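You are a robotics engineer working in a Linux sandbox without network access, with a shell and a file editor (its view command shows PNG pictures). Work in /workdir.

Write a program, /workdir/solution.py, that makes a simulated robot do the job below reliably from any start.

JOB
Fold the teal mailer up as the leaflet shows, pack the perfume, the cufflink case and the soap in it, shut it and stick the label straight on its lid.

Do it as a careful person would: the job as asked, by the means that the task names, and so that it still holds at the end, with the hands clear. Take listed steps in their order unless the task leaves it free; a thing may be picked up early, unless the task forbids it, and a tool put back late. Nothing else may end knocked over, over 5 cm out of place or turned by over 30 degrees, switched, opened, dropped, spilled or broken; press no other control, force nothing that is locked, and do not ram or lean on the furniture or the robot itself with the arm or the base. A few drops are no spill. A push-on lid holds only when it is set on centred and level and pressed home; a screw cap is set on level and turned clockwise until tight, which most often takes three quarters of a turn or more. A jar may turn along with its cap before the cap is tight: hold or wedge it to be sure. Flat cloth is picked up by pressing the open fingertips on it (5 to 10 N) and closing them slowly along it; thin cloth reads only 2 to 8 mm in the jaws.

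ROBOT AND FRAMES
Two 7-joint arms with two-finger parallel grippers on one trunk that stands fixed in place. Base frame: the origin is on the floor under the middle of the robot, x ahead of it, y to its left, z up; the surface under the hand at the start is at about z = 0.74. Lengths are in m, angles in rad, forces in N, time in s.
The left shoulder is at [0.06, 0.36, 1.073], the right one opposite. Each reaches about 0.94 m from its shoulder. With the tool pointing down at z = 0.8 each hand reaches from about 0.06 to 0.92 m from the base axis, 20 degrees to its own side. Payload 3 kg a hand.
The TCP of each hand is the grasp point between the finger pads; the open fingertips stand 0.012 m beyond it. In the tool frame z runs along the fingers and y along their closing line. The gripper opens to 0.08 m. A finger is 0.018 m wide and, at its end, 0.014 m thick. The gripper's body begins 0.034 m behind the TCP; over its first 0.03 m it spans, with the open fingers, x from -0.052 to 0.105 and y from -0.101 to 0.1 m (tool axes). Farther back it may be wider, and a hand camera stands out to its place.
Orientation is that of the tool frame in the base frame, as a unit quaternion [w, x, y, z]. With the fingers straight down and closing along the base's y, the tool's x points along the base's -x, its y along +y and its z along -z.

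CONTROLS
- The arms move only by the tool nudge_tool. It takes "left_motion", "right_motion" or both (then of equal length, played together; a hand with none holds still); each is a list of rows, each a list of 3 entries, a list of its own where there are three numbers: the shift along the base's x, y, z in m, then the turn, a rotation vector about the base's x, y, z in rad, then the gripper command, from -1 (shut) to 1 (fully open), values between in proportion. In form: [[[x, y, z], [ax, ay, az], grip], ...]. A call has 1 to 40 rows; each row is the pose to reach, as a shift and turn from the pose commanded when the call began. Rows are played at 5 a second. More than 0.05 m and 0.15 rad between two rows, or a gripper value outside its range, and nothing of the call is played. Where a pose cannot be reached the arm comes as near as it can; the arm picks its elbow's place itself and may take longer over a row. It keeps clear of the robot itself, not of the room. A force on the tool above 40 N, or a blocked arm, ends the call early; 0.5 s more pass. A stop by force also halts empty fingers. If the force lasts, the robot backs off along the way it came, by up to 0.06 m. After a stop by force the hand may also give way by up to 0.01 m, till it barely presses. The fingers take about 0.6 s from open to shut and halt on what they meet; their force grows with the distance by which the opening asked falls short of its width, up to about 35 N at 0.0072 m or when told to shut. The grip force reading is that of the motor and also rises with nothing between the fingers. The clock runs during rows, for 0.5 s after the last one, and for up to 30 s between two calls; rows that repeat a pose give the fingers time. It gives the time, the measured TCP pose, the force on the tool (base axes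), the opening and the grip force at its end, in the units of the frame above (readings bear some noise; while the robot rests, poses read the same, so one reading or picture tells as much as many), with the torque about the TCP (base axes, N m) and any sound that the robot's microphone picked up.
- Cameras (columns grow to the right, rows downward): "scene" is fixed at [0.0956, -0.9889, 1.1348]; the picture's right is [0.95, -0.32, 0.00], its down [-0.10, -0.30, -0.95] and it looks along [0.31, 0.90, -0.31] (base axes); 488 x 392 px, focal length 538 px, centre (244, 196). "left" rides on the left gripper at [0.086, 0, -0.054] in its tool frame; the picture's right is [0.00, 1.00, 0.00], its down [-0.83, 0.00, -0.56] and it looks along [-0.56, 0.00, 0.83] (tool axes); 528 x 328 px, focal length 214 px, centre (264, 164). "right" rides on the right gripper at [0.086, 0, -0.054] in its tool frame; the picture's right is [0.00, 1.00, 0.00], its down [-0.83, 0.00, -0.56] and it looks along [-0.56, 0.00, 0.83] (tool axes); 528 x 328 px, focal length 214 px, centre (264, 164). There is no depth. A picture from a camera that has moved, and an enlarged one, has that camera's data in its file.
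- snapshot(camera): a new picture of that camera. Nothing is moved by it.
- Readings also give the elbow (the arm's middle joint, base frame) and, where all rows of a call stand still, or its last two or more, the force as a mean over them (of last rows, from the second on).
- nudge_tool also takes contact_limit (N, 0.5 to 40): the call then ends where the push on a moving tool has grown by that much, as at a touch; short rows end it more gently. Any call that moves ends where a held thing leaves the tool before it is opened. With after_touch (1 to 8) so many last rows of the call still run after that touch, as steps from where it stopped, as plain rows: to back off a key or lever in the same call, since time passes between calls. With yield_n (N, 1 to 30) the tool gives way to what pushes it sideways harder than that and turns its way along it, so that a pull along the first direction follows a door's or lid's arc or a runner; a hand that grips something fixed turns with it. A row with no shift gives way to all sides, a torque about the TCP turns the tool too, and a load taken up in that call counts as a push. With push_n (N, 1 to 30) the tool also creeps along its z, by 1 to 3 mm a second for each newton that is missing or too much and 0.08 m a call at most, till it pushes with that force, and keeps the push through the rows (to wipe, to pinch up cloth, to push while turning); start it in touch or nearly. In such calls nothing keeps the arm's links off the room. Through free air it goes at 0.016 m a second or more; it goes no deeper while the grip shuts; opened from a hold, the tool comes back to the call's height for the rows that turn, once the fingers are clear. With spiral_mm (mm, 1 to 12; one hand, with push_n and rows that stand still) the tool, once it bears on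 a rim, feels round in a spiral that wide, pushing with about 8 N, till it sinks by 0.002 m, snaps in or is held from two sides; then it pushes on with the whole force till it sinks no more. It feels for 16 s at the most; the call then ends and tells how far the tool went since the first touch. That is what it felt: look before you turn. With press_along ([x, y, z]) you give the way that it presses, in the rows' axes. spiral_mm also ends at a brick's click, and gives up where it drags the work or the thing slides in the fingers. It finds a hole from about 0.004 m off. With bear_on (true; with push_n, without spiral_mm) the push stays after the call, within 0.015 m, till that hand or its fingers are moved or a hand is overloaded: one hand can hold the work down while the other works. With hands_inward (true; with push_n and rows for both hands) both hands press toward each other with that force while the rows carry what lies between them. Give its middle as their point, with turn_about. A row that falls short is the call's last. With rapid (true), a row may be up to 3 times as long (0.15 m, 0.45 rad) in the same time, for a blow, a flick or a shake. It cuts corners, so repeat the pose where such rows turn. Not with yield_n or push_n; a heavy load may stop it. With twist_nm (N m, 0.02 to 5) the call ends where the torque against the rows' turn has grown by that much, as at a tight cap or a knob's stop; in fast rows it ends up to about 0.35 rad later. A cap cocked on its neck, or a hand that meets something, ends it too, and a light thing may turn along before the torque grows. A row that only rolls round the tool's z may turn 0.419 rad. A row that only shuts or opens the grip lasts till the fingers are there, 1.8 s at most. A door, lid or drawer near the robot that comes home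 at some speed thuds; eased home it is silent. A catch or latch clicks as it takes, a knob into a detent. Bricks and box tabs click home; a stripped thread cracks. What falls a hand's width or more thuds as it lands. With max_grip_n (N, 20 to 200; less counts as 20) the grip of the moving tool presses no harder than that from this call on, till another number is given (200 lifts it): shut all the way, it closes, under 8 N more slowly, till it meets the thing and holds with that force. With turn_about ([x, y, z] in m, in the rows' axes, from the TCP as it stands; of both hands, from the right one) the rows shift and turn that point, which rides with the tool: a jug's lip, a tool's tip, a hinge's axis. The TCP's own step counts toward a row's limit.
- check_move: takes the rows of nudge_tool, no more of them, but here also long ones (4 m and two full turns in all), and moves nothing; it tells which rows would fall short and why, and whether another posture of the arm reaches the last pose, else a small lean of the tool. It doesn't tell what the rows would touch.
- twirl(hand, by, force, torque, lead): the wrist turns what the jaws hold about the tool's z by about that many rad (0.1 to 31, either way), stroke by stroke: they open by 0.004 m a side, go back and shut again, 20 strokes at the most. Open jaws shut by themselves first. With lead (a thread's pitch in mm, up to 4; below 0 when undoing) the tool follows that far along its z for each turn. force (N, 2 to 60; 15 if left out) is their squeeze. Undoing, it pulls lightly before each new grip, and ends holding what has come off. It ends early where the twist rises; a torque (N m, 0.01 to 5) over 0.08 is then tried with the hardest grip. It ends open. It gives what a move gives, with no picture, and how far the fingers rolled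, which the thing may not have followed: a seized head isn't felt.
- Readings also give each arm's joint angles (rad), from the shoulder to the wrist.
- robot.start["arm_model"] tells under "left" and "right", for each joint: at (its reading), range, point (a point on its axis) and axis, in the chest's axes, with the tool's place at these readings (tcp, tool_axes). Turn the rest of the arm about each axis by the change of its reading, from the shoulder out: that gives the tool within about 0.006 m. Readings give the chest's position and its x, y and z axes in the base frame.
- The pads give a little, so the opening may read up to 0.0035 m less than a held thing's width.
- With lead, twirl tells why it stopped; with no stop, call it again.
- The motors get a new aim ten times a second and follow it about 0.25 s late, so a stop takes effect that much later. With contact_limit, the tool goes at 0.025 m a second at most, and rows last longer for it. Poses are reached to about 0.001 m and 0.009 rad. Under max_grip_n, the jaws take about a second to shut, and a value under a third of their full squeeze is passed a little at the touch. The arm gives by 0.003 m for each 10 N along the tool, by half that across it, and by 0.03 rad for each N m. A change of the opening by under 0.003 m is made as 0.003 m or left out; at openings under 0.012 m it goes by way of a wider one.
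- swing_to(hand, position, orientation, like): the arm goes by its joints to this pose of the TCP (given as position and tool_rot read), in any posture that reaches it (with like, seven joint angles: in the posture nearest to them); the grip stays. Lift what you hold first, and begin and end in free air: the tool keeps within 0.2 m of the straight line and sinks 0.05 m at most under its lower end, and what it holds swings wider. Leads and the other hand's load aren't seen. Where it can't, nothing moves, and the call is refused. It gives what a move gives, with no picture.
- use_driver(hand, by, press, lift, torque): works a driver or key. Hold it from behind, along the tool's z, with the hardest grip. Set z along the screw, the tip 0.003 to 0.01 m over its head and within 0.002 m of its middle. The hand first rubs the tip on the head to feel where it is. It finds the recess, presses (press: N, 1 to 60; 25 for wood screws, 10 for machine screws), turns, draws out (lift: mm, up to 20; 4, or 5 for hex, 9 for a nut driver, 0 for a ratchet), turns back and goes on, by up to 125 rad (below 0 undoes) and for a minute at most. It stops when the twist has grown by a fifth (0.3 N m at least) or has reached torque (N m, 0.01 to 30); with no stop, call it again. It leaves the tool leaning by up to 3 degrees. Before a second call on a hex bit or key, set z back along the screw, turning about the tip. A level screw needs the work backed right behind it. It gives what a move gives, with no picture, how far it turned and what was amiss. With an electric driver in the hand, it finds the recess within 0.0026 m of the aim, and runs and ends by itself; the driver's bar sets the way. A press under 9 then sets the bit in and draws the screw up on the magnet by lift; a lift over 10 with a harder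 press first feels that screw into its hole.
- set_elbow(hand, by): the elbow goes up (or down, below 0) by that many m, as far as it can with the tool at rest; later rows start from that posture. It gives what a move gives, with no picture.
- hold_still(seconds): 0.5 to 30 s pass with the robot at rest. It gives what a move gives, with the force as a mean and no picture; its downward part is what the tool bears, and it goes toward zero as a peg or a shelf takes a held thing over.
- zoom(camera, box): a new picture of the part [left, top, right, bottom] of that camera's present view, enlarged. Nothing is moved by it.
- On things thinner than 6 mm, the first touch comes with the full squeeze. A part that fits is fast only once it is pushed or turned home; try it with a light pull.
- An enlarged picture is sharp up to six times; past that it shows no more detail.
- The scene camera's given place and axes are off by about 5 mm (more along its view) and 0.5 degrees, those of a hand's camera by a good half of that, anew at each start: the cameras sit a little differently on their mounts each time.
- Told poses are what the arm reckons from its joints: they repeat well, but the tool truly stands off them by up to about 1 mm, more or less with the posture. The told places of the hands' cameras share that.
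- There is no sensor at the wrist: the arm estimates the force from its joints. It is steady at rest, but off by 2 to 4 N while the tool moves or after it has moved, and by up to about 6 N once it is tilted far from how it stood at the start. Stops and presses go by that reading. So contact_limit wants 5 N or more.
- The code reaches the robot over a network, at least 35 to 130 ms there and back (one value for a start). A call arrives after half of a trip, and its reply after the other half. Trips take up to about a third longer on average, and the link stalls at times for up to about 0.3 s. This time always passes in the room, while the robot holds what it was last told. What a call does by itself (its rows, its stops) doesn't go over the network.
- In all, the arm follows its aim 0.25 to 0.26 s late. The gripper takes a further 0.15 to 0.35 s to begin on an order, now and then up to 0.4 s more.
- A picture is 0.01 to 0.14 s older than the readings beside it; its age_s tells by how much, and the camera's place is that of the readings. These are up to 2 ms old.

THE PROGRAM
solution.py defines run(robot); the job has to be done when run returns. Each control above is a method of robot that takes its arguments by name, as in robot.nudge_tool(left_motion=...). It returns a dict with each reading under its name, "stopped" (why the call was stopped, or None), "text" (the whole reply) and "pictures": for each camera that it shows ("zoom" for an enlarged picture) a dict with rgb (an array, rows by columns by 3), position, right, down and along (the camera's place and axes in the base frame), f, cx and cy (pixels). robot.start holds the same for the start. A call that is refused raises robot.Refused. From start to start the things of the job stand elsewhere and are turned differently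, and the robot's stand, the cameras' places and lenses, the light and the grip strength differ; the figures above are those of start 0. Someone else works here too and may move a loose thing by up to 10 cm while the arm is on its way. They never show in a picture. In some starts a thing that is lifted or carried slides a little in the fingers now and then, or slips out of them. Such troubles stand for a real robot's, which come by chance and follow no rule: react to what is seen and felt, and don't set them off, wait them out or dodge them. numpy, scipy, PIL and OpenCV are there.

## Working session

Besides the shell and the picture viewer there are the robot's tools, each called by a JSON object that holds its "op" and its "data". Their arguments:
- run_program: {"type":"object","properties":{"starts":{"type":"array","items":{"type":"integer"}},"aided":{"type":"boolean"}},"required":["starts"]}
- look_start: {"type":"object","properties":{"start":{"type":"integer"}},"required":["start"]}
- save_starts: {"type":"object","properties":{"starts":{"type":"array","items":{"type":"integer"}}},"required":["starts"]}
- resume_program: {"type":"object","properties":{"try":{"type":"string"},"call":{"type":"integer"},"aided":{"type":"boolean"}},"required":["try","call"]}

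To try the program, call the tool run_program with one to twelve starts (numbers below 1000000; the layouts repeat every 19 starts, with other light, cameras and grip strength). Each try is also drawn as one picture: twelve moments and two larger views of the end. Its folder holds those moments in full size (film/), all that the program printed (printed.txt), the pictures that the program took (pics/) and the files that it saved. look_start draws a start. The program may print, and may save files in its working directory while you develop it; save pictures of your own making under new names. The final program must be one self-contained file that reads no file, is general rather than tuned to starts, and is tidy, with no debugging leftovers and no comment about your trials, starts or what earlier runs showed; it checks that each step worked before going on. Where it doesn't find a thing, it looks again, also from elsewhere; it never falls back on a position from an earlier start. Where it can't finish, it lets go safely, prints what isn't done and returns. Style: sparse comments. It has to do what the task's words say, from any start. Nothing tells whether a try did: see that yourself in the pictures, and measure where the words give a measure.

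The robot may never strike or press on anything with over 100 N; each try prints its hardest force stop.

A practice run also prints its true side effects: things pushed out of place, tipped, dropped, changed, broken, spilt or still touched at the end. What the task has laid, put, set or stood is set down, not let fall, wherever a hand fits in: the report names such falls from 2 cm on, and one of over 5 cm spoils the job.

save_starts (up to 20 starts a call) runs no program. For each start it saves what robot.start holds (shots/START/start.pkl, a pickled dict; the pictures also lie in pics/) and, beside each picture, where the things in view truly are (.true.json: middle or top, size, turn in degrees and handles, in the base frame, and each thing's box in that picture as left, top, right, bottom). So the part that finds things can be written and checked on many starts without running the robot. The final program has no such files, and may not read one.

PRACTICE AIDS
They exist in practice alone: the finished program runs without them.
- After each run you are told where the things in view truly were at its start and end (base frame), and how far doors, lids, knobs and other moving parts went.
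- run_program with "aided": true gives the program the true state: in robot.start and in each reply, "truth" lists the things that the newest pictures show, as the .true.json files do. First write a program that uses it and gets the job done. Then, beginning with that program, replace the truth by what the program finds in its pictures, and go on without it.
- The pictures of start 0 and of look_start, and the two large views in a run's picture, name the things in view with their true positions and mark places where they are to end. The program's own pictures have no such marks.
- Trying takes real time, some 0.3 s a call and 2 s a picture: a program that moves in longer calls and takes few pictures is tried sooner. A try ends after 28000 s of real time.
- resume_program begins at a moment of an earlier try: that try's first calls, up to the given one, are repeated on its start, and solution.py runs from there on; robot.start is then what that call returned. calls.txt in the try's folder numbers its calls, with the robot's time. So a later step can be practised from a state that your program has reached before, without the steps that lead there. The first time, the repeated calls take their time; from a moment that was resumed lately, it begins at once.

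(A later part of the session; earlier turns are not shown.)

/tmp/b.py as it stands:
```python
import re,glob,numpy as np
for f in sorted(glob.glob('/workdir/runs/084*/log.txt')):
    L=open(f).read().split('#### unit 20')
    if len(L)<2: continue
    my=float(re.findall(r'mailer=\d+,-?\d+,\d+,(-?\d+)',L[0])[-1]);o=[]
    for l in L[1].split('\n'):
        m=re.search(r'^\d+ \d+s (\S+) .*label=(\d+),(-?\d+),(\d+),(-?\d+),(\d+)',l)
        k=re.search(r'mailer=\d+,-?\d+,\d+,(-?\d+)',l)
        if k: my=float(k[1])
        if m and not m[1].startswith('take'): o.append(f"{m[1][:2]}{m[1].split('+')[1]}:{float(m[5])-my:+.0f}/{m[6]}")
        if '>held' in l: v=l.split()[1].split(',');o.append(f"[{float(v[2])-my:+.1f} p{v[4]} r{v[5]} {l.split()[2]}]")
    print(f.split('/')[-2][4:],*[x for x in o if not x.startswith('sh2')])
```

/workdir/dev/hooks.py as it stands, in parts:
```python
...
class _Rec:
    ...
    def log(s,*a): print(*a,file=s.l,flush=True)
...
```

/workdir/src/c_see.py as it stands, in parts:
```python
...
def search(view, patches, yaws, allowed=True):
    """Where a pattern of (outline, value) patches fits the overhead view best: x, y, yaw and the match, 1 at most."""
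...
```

```bash
cd /workdir; sed -i 's/RFE|BW/X/' dev/scan.py; python3 dev/scan.py '084*' | sed -E 's/u(7|10|11|13) look s0\.[7-9][0-9] o0\.[7-9][0-9] e[-0-9.,]+( [A-Z]+:-?[0-9]+\/[0-9]+)+( ;)?//g' | tr -s ' ' | cut -c1-600; grep -n 'leaflet=' runs/084_start131/log.txt | cut -c1-200; grep -n -B3 -A8 '!! Stopped' runs/084_start135/log.txt | cut -c1-220
```

```text
084_start124 | u3 Stopped stopped in row 8 (left hand): the force on the ; 
084_start125 | 
084_start126 | u14 perfume moved 59 in skirt+7 ; u14 Stopped the perfume is not where it was
084_start127 | 
084_start128 | u3 Stopped the cufflink case is not where it was ; u14 perfume moved 51 in skirt+7 ; u14 Stopped the perfume is not where it was ; u19 mailer moved 31 in shut_lid+18
084_start129 | u15 find cuff m0.70 e0.5,4.7,-0.8
084_start130 | 
084_start131 | u3 Stopped the perfume is not where it was ; 
084_start132 | 
084_start133 | 
084_start134 | u3 Stopped the perfume is not where it was ; u15 Stopped stopped in row 15 (left hand): the force on the
084_start135 | u6 Stopped stopped in row 6 (right hand): the force on the ; u19 mailer moved 47 in shut_lid+18 ; u19 mailer moved 21 in shut_lid+21 ; u19 mailer moved 20 in shut_lid+27 ; u19 look s0.76 o0.77 e0.7,0.1,-0.3 RLW:27/91 ; u19 look s0.85 o0.80 e0.5,0.7,-0.1 RLW:39/91 ; u20 look s0.80 o0.59 e0.9,0.6,0.2 RLW:61/91
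67:67 109s skirt+7   case=697,440,779,90,1 leaflet=769,111,873,-86,0 
125-127 244s feel_edge+2 rF=-6,-7,23  
126-128 246s feel_edge+4 lF=-7,3,1 rF=-3,-7,21  mailer=456,-5,742,-90,0 
127-129 248s fold_front+11   mailer=463,-5,742,-93,0 FW=5 !! stopped in row 6 (right hand): the force on the tool passed its limit at 43 N (the readings are from after the
128:  !! Stopped stopped in row 6 (right hand): the force on the tool passed its limit 
129-130 252s withdraw+11   
130-131 256s withdraw+11   
131-132 259s mailer_views+2   
132-135 262s mailer_views+4   
133-136 264s swing_to   
134-138 266s mailer_views+5   
135-139 269s mailer_views+4   
136-141 271s mailer_views+5   
```

```bash
cd /workdir && sed -i 's/083/084/' /tmp/b.py; python3 /tmp/b.py | sed -E 's/.* (la[89]:[-+0-9]+\/2).*/\1/' | tr '\n' ' '; echo; sed -n '/#### unit 13/,/#### unit 14/p' runs/084_start131/log.txt | cut -c1-200; sed -n '/^def lock_side/,/^def fold_wing/p' src/e_steps.py
```

```text
la9:+0/2 la8:-1/2 la8:+0/2 la8:+0/2 la8:+1/2 la8:+0/2 la8:-1/2 la8:+0/2 la8:+0/2 la8:+0/2 la9:-1/2 la8:+0/2 
#### unit 13 right call 263
264 528s lock_side+13   
265 531s swing_to   
266 532s lock_side+15   RBE=84 RWT=5 ROW=46 RIW=40 
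267 536s lock_side+16   RBE=89 RWT=7 ROW=84 RIW=53 RFE=89 
268 538s lock_side+17   RWT=20 ROW=90 RIW=98 
269 540s free_wall+3   mailer=505,29,741,-90,0 RWT=17 ROW=87 RIW=103 
270 543s lock_side+25 rF=-0,0,8  mailer=506,32,741,-91,0 RWT=46 ROW=90 RIW=125 
271 546s press_side+6 rF=-2,-2,14  RWT=56 RIW=123 
272 547s press_side+10 rF=-2,-3,16  RWT=60 RIW=120 
273 548s press_side+10 rF=-3,-2,18  RWT=62 RIW=118 
274 549s press_side+10 rF=-4,-4,24  
275 550s press_side+10 rF=-5,-5,26  RWT=64 RIW=116 
276 551s press_side+10 rF=-7,-6,30  RWT=66 
277 553s press_side+10 rF=-7,-6,32  RWT=68 RIW=112 
278 554s press_side+10 rF=-7,-6,32  mailer=507,34,741,-91,0 
279 555s press_side+10 rF=-6,-6,32  RWT=70 RIW=110 
280 556s press_side+10 rF=-8,-5,32  
281 557s press_side+10 rF=-7,-4,32  RWT=73 RIW=107 
282 559s press_side+10 rF=-6,-6,30  RWT=84 RIW=96 !! heard: click, click
283 559s press_side+11   mailer=505,34,742,-91,0 
284 562s press_side+14   
285 565s mailer_views+2   
288 567s mailer_views+4   
290 570s mailer_views+5   
291 572s mailer_views+4   
293 574s mailer_views+5   
  >look 506,33,-91 share=0.77 ov=0.86 cpu=0.9 err=0.9,-0.6,0.4 RFE:97/90 RWT:64/83 RIW:44/97
#### unit 14 the perfume could not be call 293
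def lock_side(arms, F, back_is_loose):
    """Stands the outer wall up, rolls the inner wall over the ears and presses its tabs home."""
    work, hold = roles(F)
    outer = lambda a, lean, w=54: F.pose((90.7 + 53 * cosd(a) + 1.5 * sind(a), -2, 1.5 + 53 * sind(a) - 1.5 * cosd(a)),
                                         down(-90, lean), w, (0, -w / 2, 0))
    prop = lambda y, z: F.pose((-57, y, z), down(180, 36, 180), 0, (0, -13.6, 0))
    rise = [outer(34, 48), outer(46, 51), outer(60, 54), outer(74, 56), outer(88, 56), outer(88, 56, 40)]
    roll = []
    # The hand pushes the mailer along a little: an outer wall that leans out jams the inner one on the ears.
    for b, r, lean, push in ((150, 13, 50, 0), (172, 16, 37, 0), (190, 20, 26, 0), (210, 25, 14, 1), (228, 30, 5, 4),
                             (243, 35, 0, 7), (255, 40, 0, 8), (262, 42, 0, 8)):
        w, pushed = (92.6 - inner_point(90, b, r)[0]) / cosd(lean), Frame(F.world((-push, 0, 0)), F.yaw, F.side)
        roll.append(pushed.pose(inner_point(90, b, r), down(-90, lean), w, (0, w / 2, 0)))
    arms.go({work: rise[0].shifted(F.R @ (85, 0, 70))})
    arms.prepare(work, rise + roll)
    arms.move({work: [rise[0].shifted(F.R @ d) for d in ((70, 0, 12), (45, 0, 1))]})
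    arms.move({work: rise}, 12)
    arms.move({work: roll[:4]}, 8)
    if np.linalg.norm(arms.force(work)) > 20:
        raise Stopped("the side wall is jammed")
    free_wall(arms, F)
    above = F.pose((-85, -60, 260), down(180, 36, 180))
    if back_is_loose:
        arms.move({hold: [above, prop(180, 265), prop(186, 186)]}, 30)
        arms.move({hold: [prop(150, 190), prop(110, 200), prop(53.5, 205)]}, 15)
    arms.move({work: roll[4:] + [astride(pushed, 22, 13)]}, 6)
    press_side(arms, pushed)
    if back_is_loose:
        arms.move({hold: [prop(96, 205), prop(108, 270), above], work: ready(F, work)})
    if arms.clicks < 2:
        arms.move({work: [arms.aim[work]] * 150})  # A wall whose tabs have not taken creeps open.


def fold_wing(arms, F):
```

```bash
cd /workdir && sed -n '50,72p' runs/084_start131/log.txt | cut -c1-170; for s in 135 128 132; do echo "-- $s"; sed -n '/#### unit 19/,/#### unit 20/p' runs/084_start$s/log.txt | grep -v mailer_views | cut -c1-170; done; sed -n '/^def shut_lid/,/^def label_grip/p' src/e_steps.py
```

```text
49 72s pick+9   
50 73s pick+12   soap=342,139,777,169,0 
51 78s skirt+7   soap=617,400,778,90,0 
52 81s set_down+2   soap=617,399,750,90,0 
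53 83s set_down+4   
54 86s skirt+7   
55 87s seen_from+6   
  >find soap 619,399,-90 match=0.72 share=0.30 2.0,-0.6,-0.0
57 90s skirt+7   
58 92s seen_from+6   
  >find cufflink case 493,56,-161 match=0.65 share=0.25 2.2,-0.8,-0.6
60 93s pick+4   
61 94s skirt+7   
62 96s swing_to   
64 99s pick+8   
65 101s pick+9   
66 102s pick+12   case=492,56,779,-161,0 
67 109s skirt+7   case=697,440,779,90,1 leaflet=769,111,873,-86,0 
68 111s set_down+2   case=697,440,751,90,1 
69 113s set_down+4   
70 116s skirt+7   
71 118s seen_from+6   
  >find cufflink case 698,439,-90 match=0.82 share=0.23 1.4,-1.3,0.4
-- 135
#### unit 19 <lambda> call 422
423 869s shut_lid+14   
424 875s shut_lid+16 lF=-4,2,8  mailer=460,5,744,-91,2 perfume=464,43,756,-2,2 case=482,-19,754,-91,2 soap=436,-17,755,-91,2 LID=3 TF=88 
425 876s shut_lid+17   mailer=461,5,742,-91,0 perfume=464,43,754,-2,0 case=482,-19,753,-91,0 soap=436,-17,752,-91,0 LID=1 
426 880s shut_lid+18   mailer=476,50,741,-88,0 perfume=477,90,754,-1,0 case=499,26,753,-90,0 soap=451,29,752,-89,0 LID=6 TF=77 
427 882s shut_lid+21 lF=4,4,22  mailer=465,32,741,-86,0 perfume=464,72,754,1,0 case=488,8,753,-88,0 soap=440,10,752,-87,0 LWT=79 LLW=96 LID=3 TF=81 
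428 888s shut_lid+24 lF=4,5,22  LLW=91 LID=61 TF=104 
429 890s shut_lid+25 lF=3,4,21  LID=31 TF=55 
430 892s shut_lid+26 lF=2,4,22  LID=39 TF=106 
431 900s shut_lid+27 lF=9,8,20 rF=-13,-13,6  mailer=484,26,742,-75,0 perfume=475,65,754,11,0 case=511,7,753,-77,0 soap=463,-1,752,-76,0 LID=77 TF=101 
432 903s shut_lid+28   mailer=484,18,741,-76,0 perfume=476,58,754,11,0 case=511,-1,753,-78,0 soap=464,-7,752,-78,0 LID=73 
437 913s swing_to   
  >look 485,18,-76 share=0.76 ov=0.77 cpu=0.7 err=0.7,0.1,-0.3 TF:90/102 RLW:27/91
443 925s shut_lid+20   
444 927s shut_lid+21   
445 928s shut_lid+26   
446 936s shut_lid+27 rF=-2,-4,6  LID=90 TF=89 
447 940s shut_lid+28   
  >look 484,18,-76 share=0.85 ov=0.80 cpu=0.6 err=0.5,0.7,-0.1 RLW:39/91
#### unit 20 stick call 456
-- 128
#### unit 19 <lambda> call 411
412 815s shut_lid+14   
413 820s shut_lid+16 lF=-1,-3,10  mailer=478,59,743,-90,2 perfume=482,96,755,179,2 case=500,36,754,-91,2 LID=2 TF=89 soap=453,37,754,90,2 
414 822s shut_lid+17   mailer=481,58,741,-90,0 perfume=484,96,754,179,0 case=502,36,753,-91,0 soap=455,36,752,90,0 
415 826s shut_lid+18   mailer=494,86,741,-89,0 perfume=497,126,754,-180,0 case=516,63,753,-90,0 LID=6 TF=78 soap=469,63,752,91,0 
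416 828s shut_lid+21   mailer=482,79,741,-84,0 perfume=480,120,754,-175,0 case=506,59,753,-84,0 LID=1 BW=91 TF=83 LWT=78 soap=459,54,752,97,0 
417 834s shut_lid+24   mailer=479,82,741,-86,0 perfume=478,123,754,-177,0 case=501,61,753,-86,0 LID=70 TF=106 soap=454,58,752,95,0 
418 836s shut_lid+25   mailer=478,80,741,-86,0 perfume=477,121,754,-177,0 case=500,59,753,-86,0 TF=103 soap=453,56,752,95,0 
419 837s shut_lid+26   
420 845s shut_lid+27 rF=-4,-1,8  LID=90 TF=89 
421 848s shut_lid+28   
  >look 478,80,-86 share=0.75 ov=0.79 cpu=0.7 err=0.3,-0.4,0.3
#### unit 20 stick call 430
-- 132
#### unit 19 <lambda> call 358
359 716s shut_lid+14   
360 722s shut_lid+16 lF=-2,-0,8  mailer=455,-13,743,-91,1 soap=430,-36,754,89,1 TF=88 LID=2 
361 723s shut_lid+17   mailer=456,-13,741,-91,0 soap=430,-36,752,89,0 
362 727s shut_lid+18   mailer=462,-13,741,-91,0 perfume=464,25,754,-2,0 case=482,-36,753,-91,0 soap=436,-35,752,89,0 TF=80 
363 729s shut_lid+21   mailer=457,-14,741,-88,0 perfume=456,24,754,1,0 case=478,-36,753,-88,0 soap=432,-38,752,92,0 TF=84 
364 735s shut_lid+24   mailer=456,-12,741,-88,0 perfume=456,27,754,1,0 case=478,-34,753,-88,0 soap=431,-36,752,92,0 TF=104 LID=70 
365 737s shut_lid+25   perfume=454,26,754,1,0 case=476,-35,753,-88,0 
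366 738s shut_lid+26   
367 746s shut_lid+27   TF=89 LID=90 
368 749s shut_lid+28   
373 759s swing_to   
  >look 455,-14,-88 share=0.74 ov=0.79 cpu=0.6 err=-0.2,-0.7,0.2
#### unit 20 stick call 378
def shut_lid(arms, F, lid=0):
    """Folds the tuck no further than it must, so that it wedges; one hand steers it in while the other backs the box."""
    work, hold = roles(F)
    roll = lambda a, w, x=60, dz=0: F.pose((x, 60 - 38 * sind(a), 177 + 38 * cosd(a) + dz), rot("x", a) @ down(180, 90), w)
    backing = lambda *p: F.pose(p, down(180, 68), 0, (0, -13.6, 0))
    on_lid = lambda a: F.pose((10, 59 - 108 * sind(a), 62.5 + 108 * cosd(a) + 1.5 * sind(a)), down(180))

    def on_tuck(a, tuck):
        b = a + tuck
        return F.pose((10, 59 - 114.5 * sind(a) - 35 * sind(b) + 1.5 * cosd(b), 62.5 + 114.5 * cosd(a) + 35 * cosd(b) + 1.5 * sind(b)),
                      down(180, min(15, a / 4), -90), 0, (0, 13.5, 0))

    if lid < 15:
        fold = [roll(0, 50), roll(0, 0)] + [roll(a, 0, dz=-3) for a in range(0, 89, 11)]
        arms.go({hold: on_tuck(0, 84).shifted(F.R @ (-70, 0, 90)), work: [roll(0, 50, 170), roll(0, 50, 125)]})
        arms.prepare(work, fold)
        arms.move({work: fold})
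        arms.move({hold: [on_tuck(0, 84).up(z) for z in (30, 8, 0)], work: roll(88, 0)})
        arms.move({work: [roll(88, 12, 60, 4), roll(88, 12, 110, 6), roll(60, 12, 150, 6), backing(140, 70, 130)]})
    else:
        arms.go({hold: on_tuck(min(lid, 48), 65).up(45), work: backing(140, 70, 130)})
    arms.move({work: [backing(110, 78, 70)] + [backing(72, y, 50) for y in (78, 73, 68, 63)]})
    if lid < 58:
        steer = [(lid, 65)] * int(lid >= 15) + [(12, 90), (25, 90), (38, 93), (50, 101), (56, 110), (60, 114), (64, 114), (71, 108)]
        arms.move({hold: [on_tuck(a, tuck) for a, tuck in steer if a >= lid]}, 7)
        arms.move({hold: [arms.aim[hold].shifted(F.R @ d) for d in ((0, -14, 4), (0, -24, 60), (0, -24, 115))] + [on_lid(66).up(70)]})
    arms.move({hold: [on_lid(66).up(20)]}, 12)
    arms.move({hold: [on_lid(a) for a in (66, 75, 84, 88, 89.5, 91)] + [on_lid(92)] * 20}, 5)
    arms.move({hold: arms.aim[hold].up(90), work: [backing(72, 78, 50), backing(150, 78, 120)]}, 15)


def label_grip(L, x, z, w=0, lean=73, pitch=0):
```

```bash
cd /workdir && sed -n '1,/^def lock_side/p' src/e_steps.py; sed -n '/^def fold_wing/,/^def shut_lid/p' src/e_steps.py
cat > dev/drag.py <<'E'
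import re,glob,sys,collections,numpy as np
D=collections.defaultdict(list)
for f in sorted(glob.glob(f'/workdir/runs/{sys.argv[1]}/log.txt')):
    last=None
    for l in open(f):
        if re.match(r'\d+ (\d+s|shot) ',l):
            w=l.split()[2] if 'shot' not in l else 'shot';m=re.search(r' mailer=(\S+)',l);d=0
            if m:
                v=np.array(m[1].split(','),float)
                if last is not None: d=np.linalg.norm((v-last)[:2])+1.5*abs((v[3]-last[3]+180)%360-180)
                last=v
            D[w].append(d)
for w,v in D.items():
    if max(v)>7 and not w.startswith('shove'): print(w,len(v),'median',round(np.median(v)),'top',[round(x) for x in sorted(v)[::-1][:7]])
E
python3 dev/drag.py '08[34]*'
```

```text
def roles(F):
    """The hand that works at the frame's +x, and the one that holds."""
    return HANDS[::-F.side]


def ready(F, hand):
    """Clear of the mailer, with all of it in the camera's view."""
    return F.facing(SIDE[hand]).pose((170, -40, 200), down(-25, 5, -25), 80)


def peek(F, hand, shut):
    """A second view: from the front for the walls that the first shows edge-on, or from low down for the lid."""
    if shut:
        return F.facing(SIDE[hand]).pose((160, -30, 115), down(-10, 35, -10), 80)
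    return F.facing(SIDE[hand]).pose((85, -65, 205), down(-80), 80)


def landing(q, depth):
    return [q.up(z) for z in (28, 12, 5, 2.5, 1, 0, -1, -3, -6) if z > -depth] + [q.up(-depth)]


def shove(arms, a, b, spread):
    """Both hands press on the blank and slide it; the line between them goes from a to b (x, y, yaw)."""
    arms.go({h: shove_pose(h, a, spread).up(70) for h in HANDS})
    for hand in HANDS:
        arms.unwind(hand, 0.3)
        arms.prepare(hand, [shove_pose(hand, line, spread) for line in (a, b)], alone=False)
    arms.move({h: landing(shove_pose(h, a, spread), 2) for h in HANDS})
    sunk = {h: arms.measured(h).p[2] - shove_pose(h, a, spread).p[2] - 2 for h in HANDS}
    n = int((np.hypot(*(b - a)[:2]) + spread * np.radians(abs(b - a)[2])) / 8) + 3
    way = np.cumsum([0] + [min(4, i + 1, 2 * (n - i)) for i in range(n)])
    arms.move({h: [shove_pose(h, a + (b - a) * t, spread).up(sunk[h]) for t in way / way[-1]] for h in HANDS})
    arms.move({h: [arms.aim[h].up(6), arms.aim[h].up(80)] for h in HANDS})


def shove_pose(hand, line, spread):
    F = Frame(place(line, SIDE[hand]).world((spread, 0, 0)), -90, SIDE[hand])
    return F.pose((0, 0, 2.5), down(0, 12, 90), 0, (0, -13.5, 0))


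def feel_edge(arms, hand, at, edge):
    """Sets a finger on the table outside a flap and slides it up to the edge; gives that and the table's height."""
    arms.move({hand: landing(at(edge + 9, 0), 1.5)})
    floor = arms.measured(hand).p[2] - at(0, 0).p[2] + 0.5
    arms.move({hand: [at(edge + d, floor) for d in (9, 9, 4.5, 1, -1, -2.5, -4)]})
    return reached(arms, hand, at), floor


def reached(arms, hand, at):
    return (arms.measured(hand).p - at(0, 0).p) @ (at(1, 0).p - at(0, 0).p)


def pry(at, hinge, edge, floor, top, easing=0.02):
    """The finger's flat side bears on the flap's edge and carries it up by friction."""
    radius = lambda a: edge - hinge - 3.6 + easing * a
    return [at(hinge + radius(a) * cosd(a), floor + radius(a) * sind(a))
            for a in (0, 3, 8, 15, 24, 34, 46, 58, 70, 80, 90, 96) if a <= top]


def lift_back(arms, F, back=0):
    """Pries up a wing of the lid, pinches it and gives the back wall its first fold by it; the wing is left flat."""
    work, hold = roles(F)
    at = lambda x, z: F.pose((x, 190, z), down(-90), 0, (0, 13.6, 0))
    grip = lambda a, b, r=32, w=0: F.pose(rot("x", a) @ (79.5 + r * cosd(b), 138, r * sind(b)) + (0, 59, 1.5),
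                                          rot("x", a) @ down(-90, 90 - b), w)
    weight = F.pose((-70, -45, CARD), down(-90), 80)
    reach = [grip(back, 55 - back, r, w) for r, w in ((85, 64), (60, 64), (44, 60), (42, 40), (40, 20), (32, 20), (32, 0), (32, 0))]
    swing = [grip(a, b) for a, b in ((8, 55), (20, 50), (35, 40), (50, 28), (65, 15), (80, 0), (92, -15), (102, -15)) if a > back]
    leave = [grip(80, 0), grip(55, 8), grip(55, 8, 32, 36), grip(55, 10, 80, 36),
             F.pose((190, 70, 170), down(-20, 35, 15), 36)]
    arms.go({work: at(140, 70 + 2 * back), hold: weight.up(60)})
    arms.unwind(hold)
    arms.prepare(work, reach + swing + leave)
    arms.move({hold: landing(weight, 8)})
    if back < 6:
        arms.move({work: pry(at, 80, *feel_edge(arms, work, at, 131.3), 80) + [at(100, 58), at(125, 66)]})
    arms.move({work: reach}, 15)
    arms.move({work: swing + swing[-1:] * 6}, 15)
    arms.move({work: leave}, 25)
    arms.move({hold: [weight, weight.up(40)]})


def fold_front(arms, F):
    """Pries the front wall up twice, gets under it and folds it well past upright."""
    work, hold = roles(F)
    at = lambda r, z, x=22, lean=0: F.pose((x, -r, z), down(0, lean), 0, (0, -13.6, 0))
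    over = lambda a: at(crease + 47 * cosd(a), 47 * sind(a) + 2, 72, 25)
    weight, crease = F.pose((-92, 31, CARD), down(110), 80), 59
    arms.go({work: at(128, 70), hold: [weight.shifted(F.R @ (-40, -60, 170)), weight.up(50)]})
    arms.unwind(hold, 0.12)
    arms.prepare(work, [at(128, 0), over(90), over(154), ready(F, work)])
    arms.move({hold: landing(weight, 8)})
    edge, floor = feel_edge(arms, work, at, 119.5)
    arms.move({work: pry(at, 59, edge + 0.2, floor, 34, -0.11)})
    arms.move({work: [at(120, 22), at(126, 10), at(126, 3)] + [at(edge + d, floor) for d in (5, 0, -1.5, -3, -4.5)]})
    crease = reached(arms, work, at) - 58.5
    arms.move({work: [at(crease + 59 * cosd(a) - inward, 59 * sind(a) - 8)
                      for a, inward in ((12, 4), (18, 4), (26, 4), (36, 3), (48, 2), (58, 0))]})
    arms.move({work: [at(112, 36), at(124, 22, 45), at(124, 12, 72), at(121, 8, 72)]})
    arms.move({work: [at(crease + 59 * cosd(a), 59 * sind(a) - 11, 72, max(0, a - 40) / 2) for a in (22, 35, 48, 62, 76, 90)]
               + [over(a) for a in (104, 118, 130, 140, 148)] + [over(154)] * 28}, 12)
    arms.move({work: [over(a) for a in (140, 120, 100, 85)] + [at(crease + 14, 50, 72, 18), at(80, 85, 72, 6), at(80, 125, 80)]}, 20)
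    arms.move({hold: [weight, weight.up(50), weight.shifted(F.R @ (-40, -60, 170))]})


def behind_wall(F, rows):
    """Poses from the wall's angle, the distance from its crease, x, the hand's lean and that lean's azimuth."""
    return [F.pose((x, 59 + r * cosd(a) + 14 * sind(a), r * sind(a) - 14 * cosd(a)), down(180 + toward, lean, toward))
            for a, r, x, lean, toward in rows]


def fold_back(arms, F):
    """Folds the back wall well past upright, so that it stays up."""
    work, hold = roles(F)
    weight = F.pose((-203, 0, CARD), down(180), 76)
    swing = behind_wall(F, ((35, 110, 170, 66, 0), (33, 110, 95, 74, 0), (45, 108, 83, 78, 0), (60, 100, 83, 78, 3),
                            (75, 90, 82, 75, 14), (90, 78, 80, 70, 28), (105, 67, 76, 63, 40), (120, 56, 70, 50, 45),
                            (132, 52, 64, 40, 45), (143, 50, 62, 35, 45), (151, 50, 60, 31, 45), (158, 50, 58, 28, 45)))
    arms.go({hold: weight.up(60), work: F.pose((230, 60, 130), down(180, 40))})
    arms.unwind(hold)
    arms.prepare(work, swing)
    arms.move({hold: landing(weight, 8), work: swing[0]})
    arms.move({work: swing[1:] + swing[-1:] * 25}, 15)
    arms.move({work: swing[-2:4:-1] + behind_wall(F, ((72, 80, 110, 68, 20), (70, 90, 190, 60, 10)))}, 25)
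    arms.move({hold: [weight, weight.up(80)], work: F.pose((230, 40, 150), down(180, 40))})


def wall_grip(F):
    return F.pose((-52, -59, 42), down(180, 36, 180))


def pinch_wall(arms, F, to):
    """Takes the front wall between the fingers, tows the mailer to another frame and holds it down there."""
    hold, grip = roles(F)[1], wall_grip(F)
    arms.go({hold: grip.jaws(36).up(70)})
    arms.unwind(hold, 0.2)
    arms.move({hold: [grip.jaws(36).up(z) for z in (35, 18, 0, 0)] + [grip] * 5})
    arms.move({hold: [wall_grip(to).up(z) for z in (0, 0, -1.5, -3)], roles(F)[0]: ready(to, roles(F)[0])}, 18)


def free_wall(arms, F):
    hold = roles(F)[1]
    grip = arms.aim[hold].up(3)
    arms.move({hold: [grip, grip.jaws(36), grip.jaws(36).shifted(F.R @ (-20, -5, 40)), grip.jaws(36).shifted(F.R @ (-30, -5, 75))]})


def fold_ears(arms, F):
    """A corner of the shut fingers swings each ear half in; then the open ones push both well past square."""
    work = roles(F)[0]
    for end, toward in ((1, -7), (-1, 3)):
        swing = [F.pose((88 + 46 * cosd(a), 2 + end * (60 - 46 * sind(a)), 38), down(toward, 46, toward), 0, (-8, 13.6 * end, 0))
                 for a in (-48, -24, 0, 20, 40, 58, 73)]
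        arms.go({work: F.pose((153, 110 * end, 100), down(0, 43, 10))})
        arms.prepare(work, swing)
        arms.move({work: [swing[0].shifted(F.R @ (13, 0, 30)), swing[0]]})
        arms.move({work: swing[1:] + swing[-1:] * 3}, 12)
        arms.move({work: [swing[4], swing[4].shifted(F.R @ (32, 0, 45))]}, 20)
    at = lambda x, w, z=25: F.pose((x, 2, z), down(180, 60), w)
    arms.go({work: at(160, 80, 75)})
    arms.prepare(work, [at(64, 44)])
    arms.move({work: [at(140, 80), at(112, 80), at(92, 46)] + [at(64, 44)] * 9 + [at(92, 44)]}, 12)
    arms.move({work: [at(135, 44), at(170, 44, 85)]})


def inner_point(a, b, r, off=1.5):
    """A point of the inner wall, with the outer wall raised by a and the inner one by b."""
    top = a + max(0.14 * (b - a), 0.75 * (b - a) - 55)
    return (90.7 + 61.3 * cosd(a) + 6.5 * cosd(top) + r * cosd(b) + off * sind(b), -2,
            1.5 + 61.3 * sind(a) + 6.5 * sind(top) + r * sind(b) - off * cosd(b))


def curl_side(arms, F):
    """Pries the inner wall up, pinches it and folds the outer wall by it."""
    work = roles(F)[0]
    at = lambda x, z: F.pose((x, -2, z), down(-90), 0, (0, 13.6, 0))
    grip = lambda a, b, r, w: F.pose(inner_point(a, b, r, 0), down(-90, 90 - b), w)
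    lift = ([grip(0, 54, 85, 48), grip(0, 54, 60, 48), grip(0, 58, 40, 40), grip(0, 58, 40, 20), grip(0, 58, 32, 20)]
            + [grip(a, 58 + 0.46 * a, 32, 0) for a in (0, 8, 20, 32, 44, 56, 68, 80, 88, 93) + (96,) * 9]
            + [grip(60, 88, 32, 0), grip(60, 88, 32, 40), grip(55, 90, 80, 54)])
    arms.go({work: at(226, 70)})
    arms.prepare(work, [at(226, 0)] + lift)
    arms.move({work: pry(at, 155, *feel_edge(arms, work, at, 217.5), 96) + [at(170, 64), at(200, 70)]})
    arms.move({work: lift}, 15)


def astride(F, z, w, lean=0):
    return F.pose((87.5, -2, z + 9), down(-90, lean, 180), w, (0, 0, -9))


def press_side(arms, F):
    """The jaws keep the two walls together while the palm presses the tabs into their slots."""
    work = roles(F)[0]
    arms.clicks = 0
    for w in (8.9, 9.8, 8.3):
        z = 16
        arms.move({work: [astride(F, 20, 13), astride(F, 18, 13)] + [astride(F, 18, w)] * 3 + [astride(F, z, w)]})
        for lean in (2, 4, 5, 5, 5, 5, 5, 5, 2, 0, 3, 6, 4):
            if arms.clicks < 2:
                z -= np.clip((33 - arms.force(work)[2]) / 3, 0, min(1.5, z - 4))
                arms.move({work: [astride(F, z, w, lean)] * 3})
        arms.move({work: astride(F, 19, w, 2)})
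        if arms.clicks >= 2:
            break
    arms.move({work: [astride(F, 19, 24, 2), astride(F, 22, 30)] + [F.pose((62, -2, z), down(-90), 80) for z in (24, 40, 100)]}, 15)


def lock_side(arms, F, back_is_loose):
def fold_wing(arms, F):
    """One hand holds the lid by its tuck; the other folds a wing in and squeezes its crease."""
    work, hold = roles(F)
    grip = F.pose((18, 60, 208), down(180, 32, 180))
    at = lambda x, y, w=0: F.pose((x, y, 122), down(180, 85), w, (0, -w / 2, 0))
    swing = [at(124, 86)] + [at(79.5 + r * cosd(a) + 1.5 * sind(a), 60 - r * sind(a) + 1.5 * cosd(a) + 13.5 * (a < 100), w)
                             for a, r, w in ((0, 43, 0), (20, 44, 0), (40, 45, 0), (60, 46, 20), (78, 47, 40), (92, 47, 44),
                                             (108, 35, 44), (124, 36, 36), (140, 37, 27), (152, 37, 20), (160, 37, 15))]
    arms.go({hold: [F.pose((-150, 0, 270), down(180, 30, 180), 50), grip.jaws(50).up(60)], work: at(200, 40).up(40)})
    arms.prepare(work, swing)
    arms.move({hold: [grip.jaws(50)] + [grip] * 4 + [grip.up(-2)], work: [at(164, 86)] * 5 + swing[:1]})
    arms.move({work: swing[1:8]}, 10)
    arms.move({work: swing[8:] + swing[-1:] * 15}, 6)
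    arms.move({work: [at(44, 36, 40), at(60, 26, 50), at(130, 26, 50)]}, 20)
    arms.move({hold: [grip, grip.jaws(50), grip.jaws(50).up(60), F.pose((-150, 0, 270), down(180, 30, 180), 50)],
               work: [arms.aim[work]] * 2 + [at(200, 20, 50).up(40)]})


def shut_lid(arms, F, lid=0):
fold_front+11 27 median 6 top [12, 11, 9, 8, 7, 7, 6]
fold_front+17 50 median 0 top [20, 11, 8, 8, 7, 7, 7]
pinch_wall+6 78 median 62 top [158, 130, 129, 127, 119, 106, 104]
lock_side+25 66 median 5 top [10, 9, 8, 7, 7, 7, 7]
press_side+14 48 median 2 top [8, 8, 6, 6, 6, 6, 6]
fold_wing+12 50 median 2 top [8, 7, 5, 4, 4, 4, 4]
shut_lid+17 24 median 3 top [12, 10, 8, 7, 6, 6, 4]
shut_lid+18 24 median 6 top [52, 32, 13, 10, 9, 9, 8]
shut_lid+21 25 median 10 top [24, 21, 15, 14, 13, 12, 12]
shut_lid+24 24 median 4 top [7, 6, 5, 5, 4, 4, 4]
shut_lid+27 25 median 0 top [36, 4, 2, 2, 2, 2, 0]
shut_lid+28 25 median 0 top [10, 0, 0, 0, 0, 0, 0]
withdraw+11 16 median 0 top [10, 0, 0, 0, 0, 0, 0]
```

```bash
cd /workdir && wc -l src/*.py && cat build ed
```

```text
  122 src/a_head.py
  192 src/b_shapes.py
  238 src/c_see.py
  220 src/d_arms.py
  327 src/e_steps.py
  138 src/f_plan.py
  481 src/g_job.py
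 1718 total
#!/usr/bin/env python3
"""./build [until] [run unit] -> dev solution.py ; ./build final"""
import sys,glob,pickle,base64,os
os.chdir('/workdir');a=sys.argv[1:]
s=''.join(open(f).read() for f in sorted(glob.glob('src/*.py')))
if a!=['final']:
    r='None'
    if len(a)>1:
        d=glob.glob(f'runs/{a[1]}')[0];b=open(f'{d}/unit{int(a[2]):02d}.pkl','rb').read();r=f'__import__("pickle").loads(__import__("base64").b64decode({base64.b64encode(b)!r}))';print(d,'call',pickle.loads(b)['n'])
    if os.environ.get('FAULT'):
        f=s[s.index('def shut_lid'):s.index('def label_grip')]
        s+='\n\n'+f.replace('def shut_lid','def _bad_shut').replace('(50, 101), (56, 110), (60, 114), (64, 114), (71, 108)','(50, 93), (56, 95), (60, 97), (64, 97), (69, 97)')+open('dev/fault.py').read()
    s+=f'\n_UNTIL={a[0] if a else 99}\n_RESUME={r}\n'+open('dev/hooks.py').read()
open('solution.py','w').write(s);compile(s,'s','exec')
#!/usr/bin/env python3
"""stdin: blocks '@@ file' / old / '=>' / new"""
import sys,re,glob
for blk in re.split(r'^@@ ',sys.stdin.read(),flags=re.M)[1:]:
    f,body=blk.split('\n',1);f=f if '/' in f else glob.glob(f'/workdir/src/{f}*')[0];old,new=re.split(r'^=>\n',body,flags=re.M);s=open(f).read()
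    if new: old,new=old[:-1],new[:-1]
    if s.count(old)!=1: print('FAIL',s.count(old),f,old[:70]);continue
    open(f,'w').write(s.replace(old,new))
```

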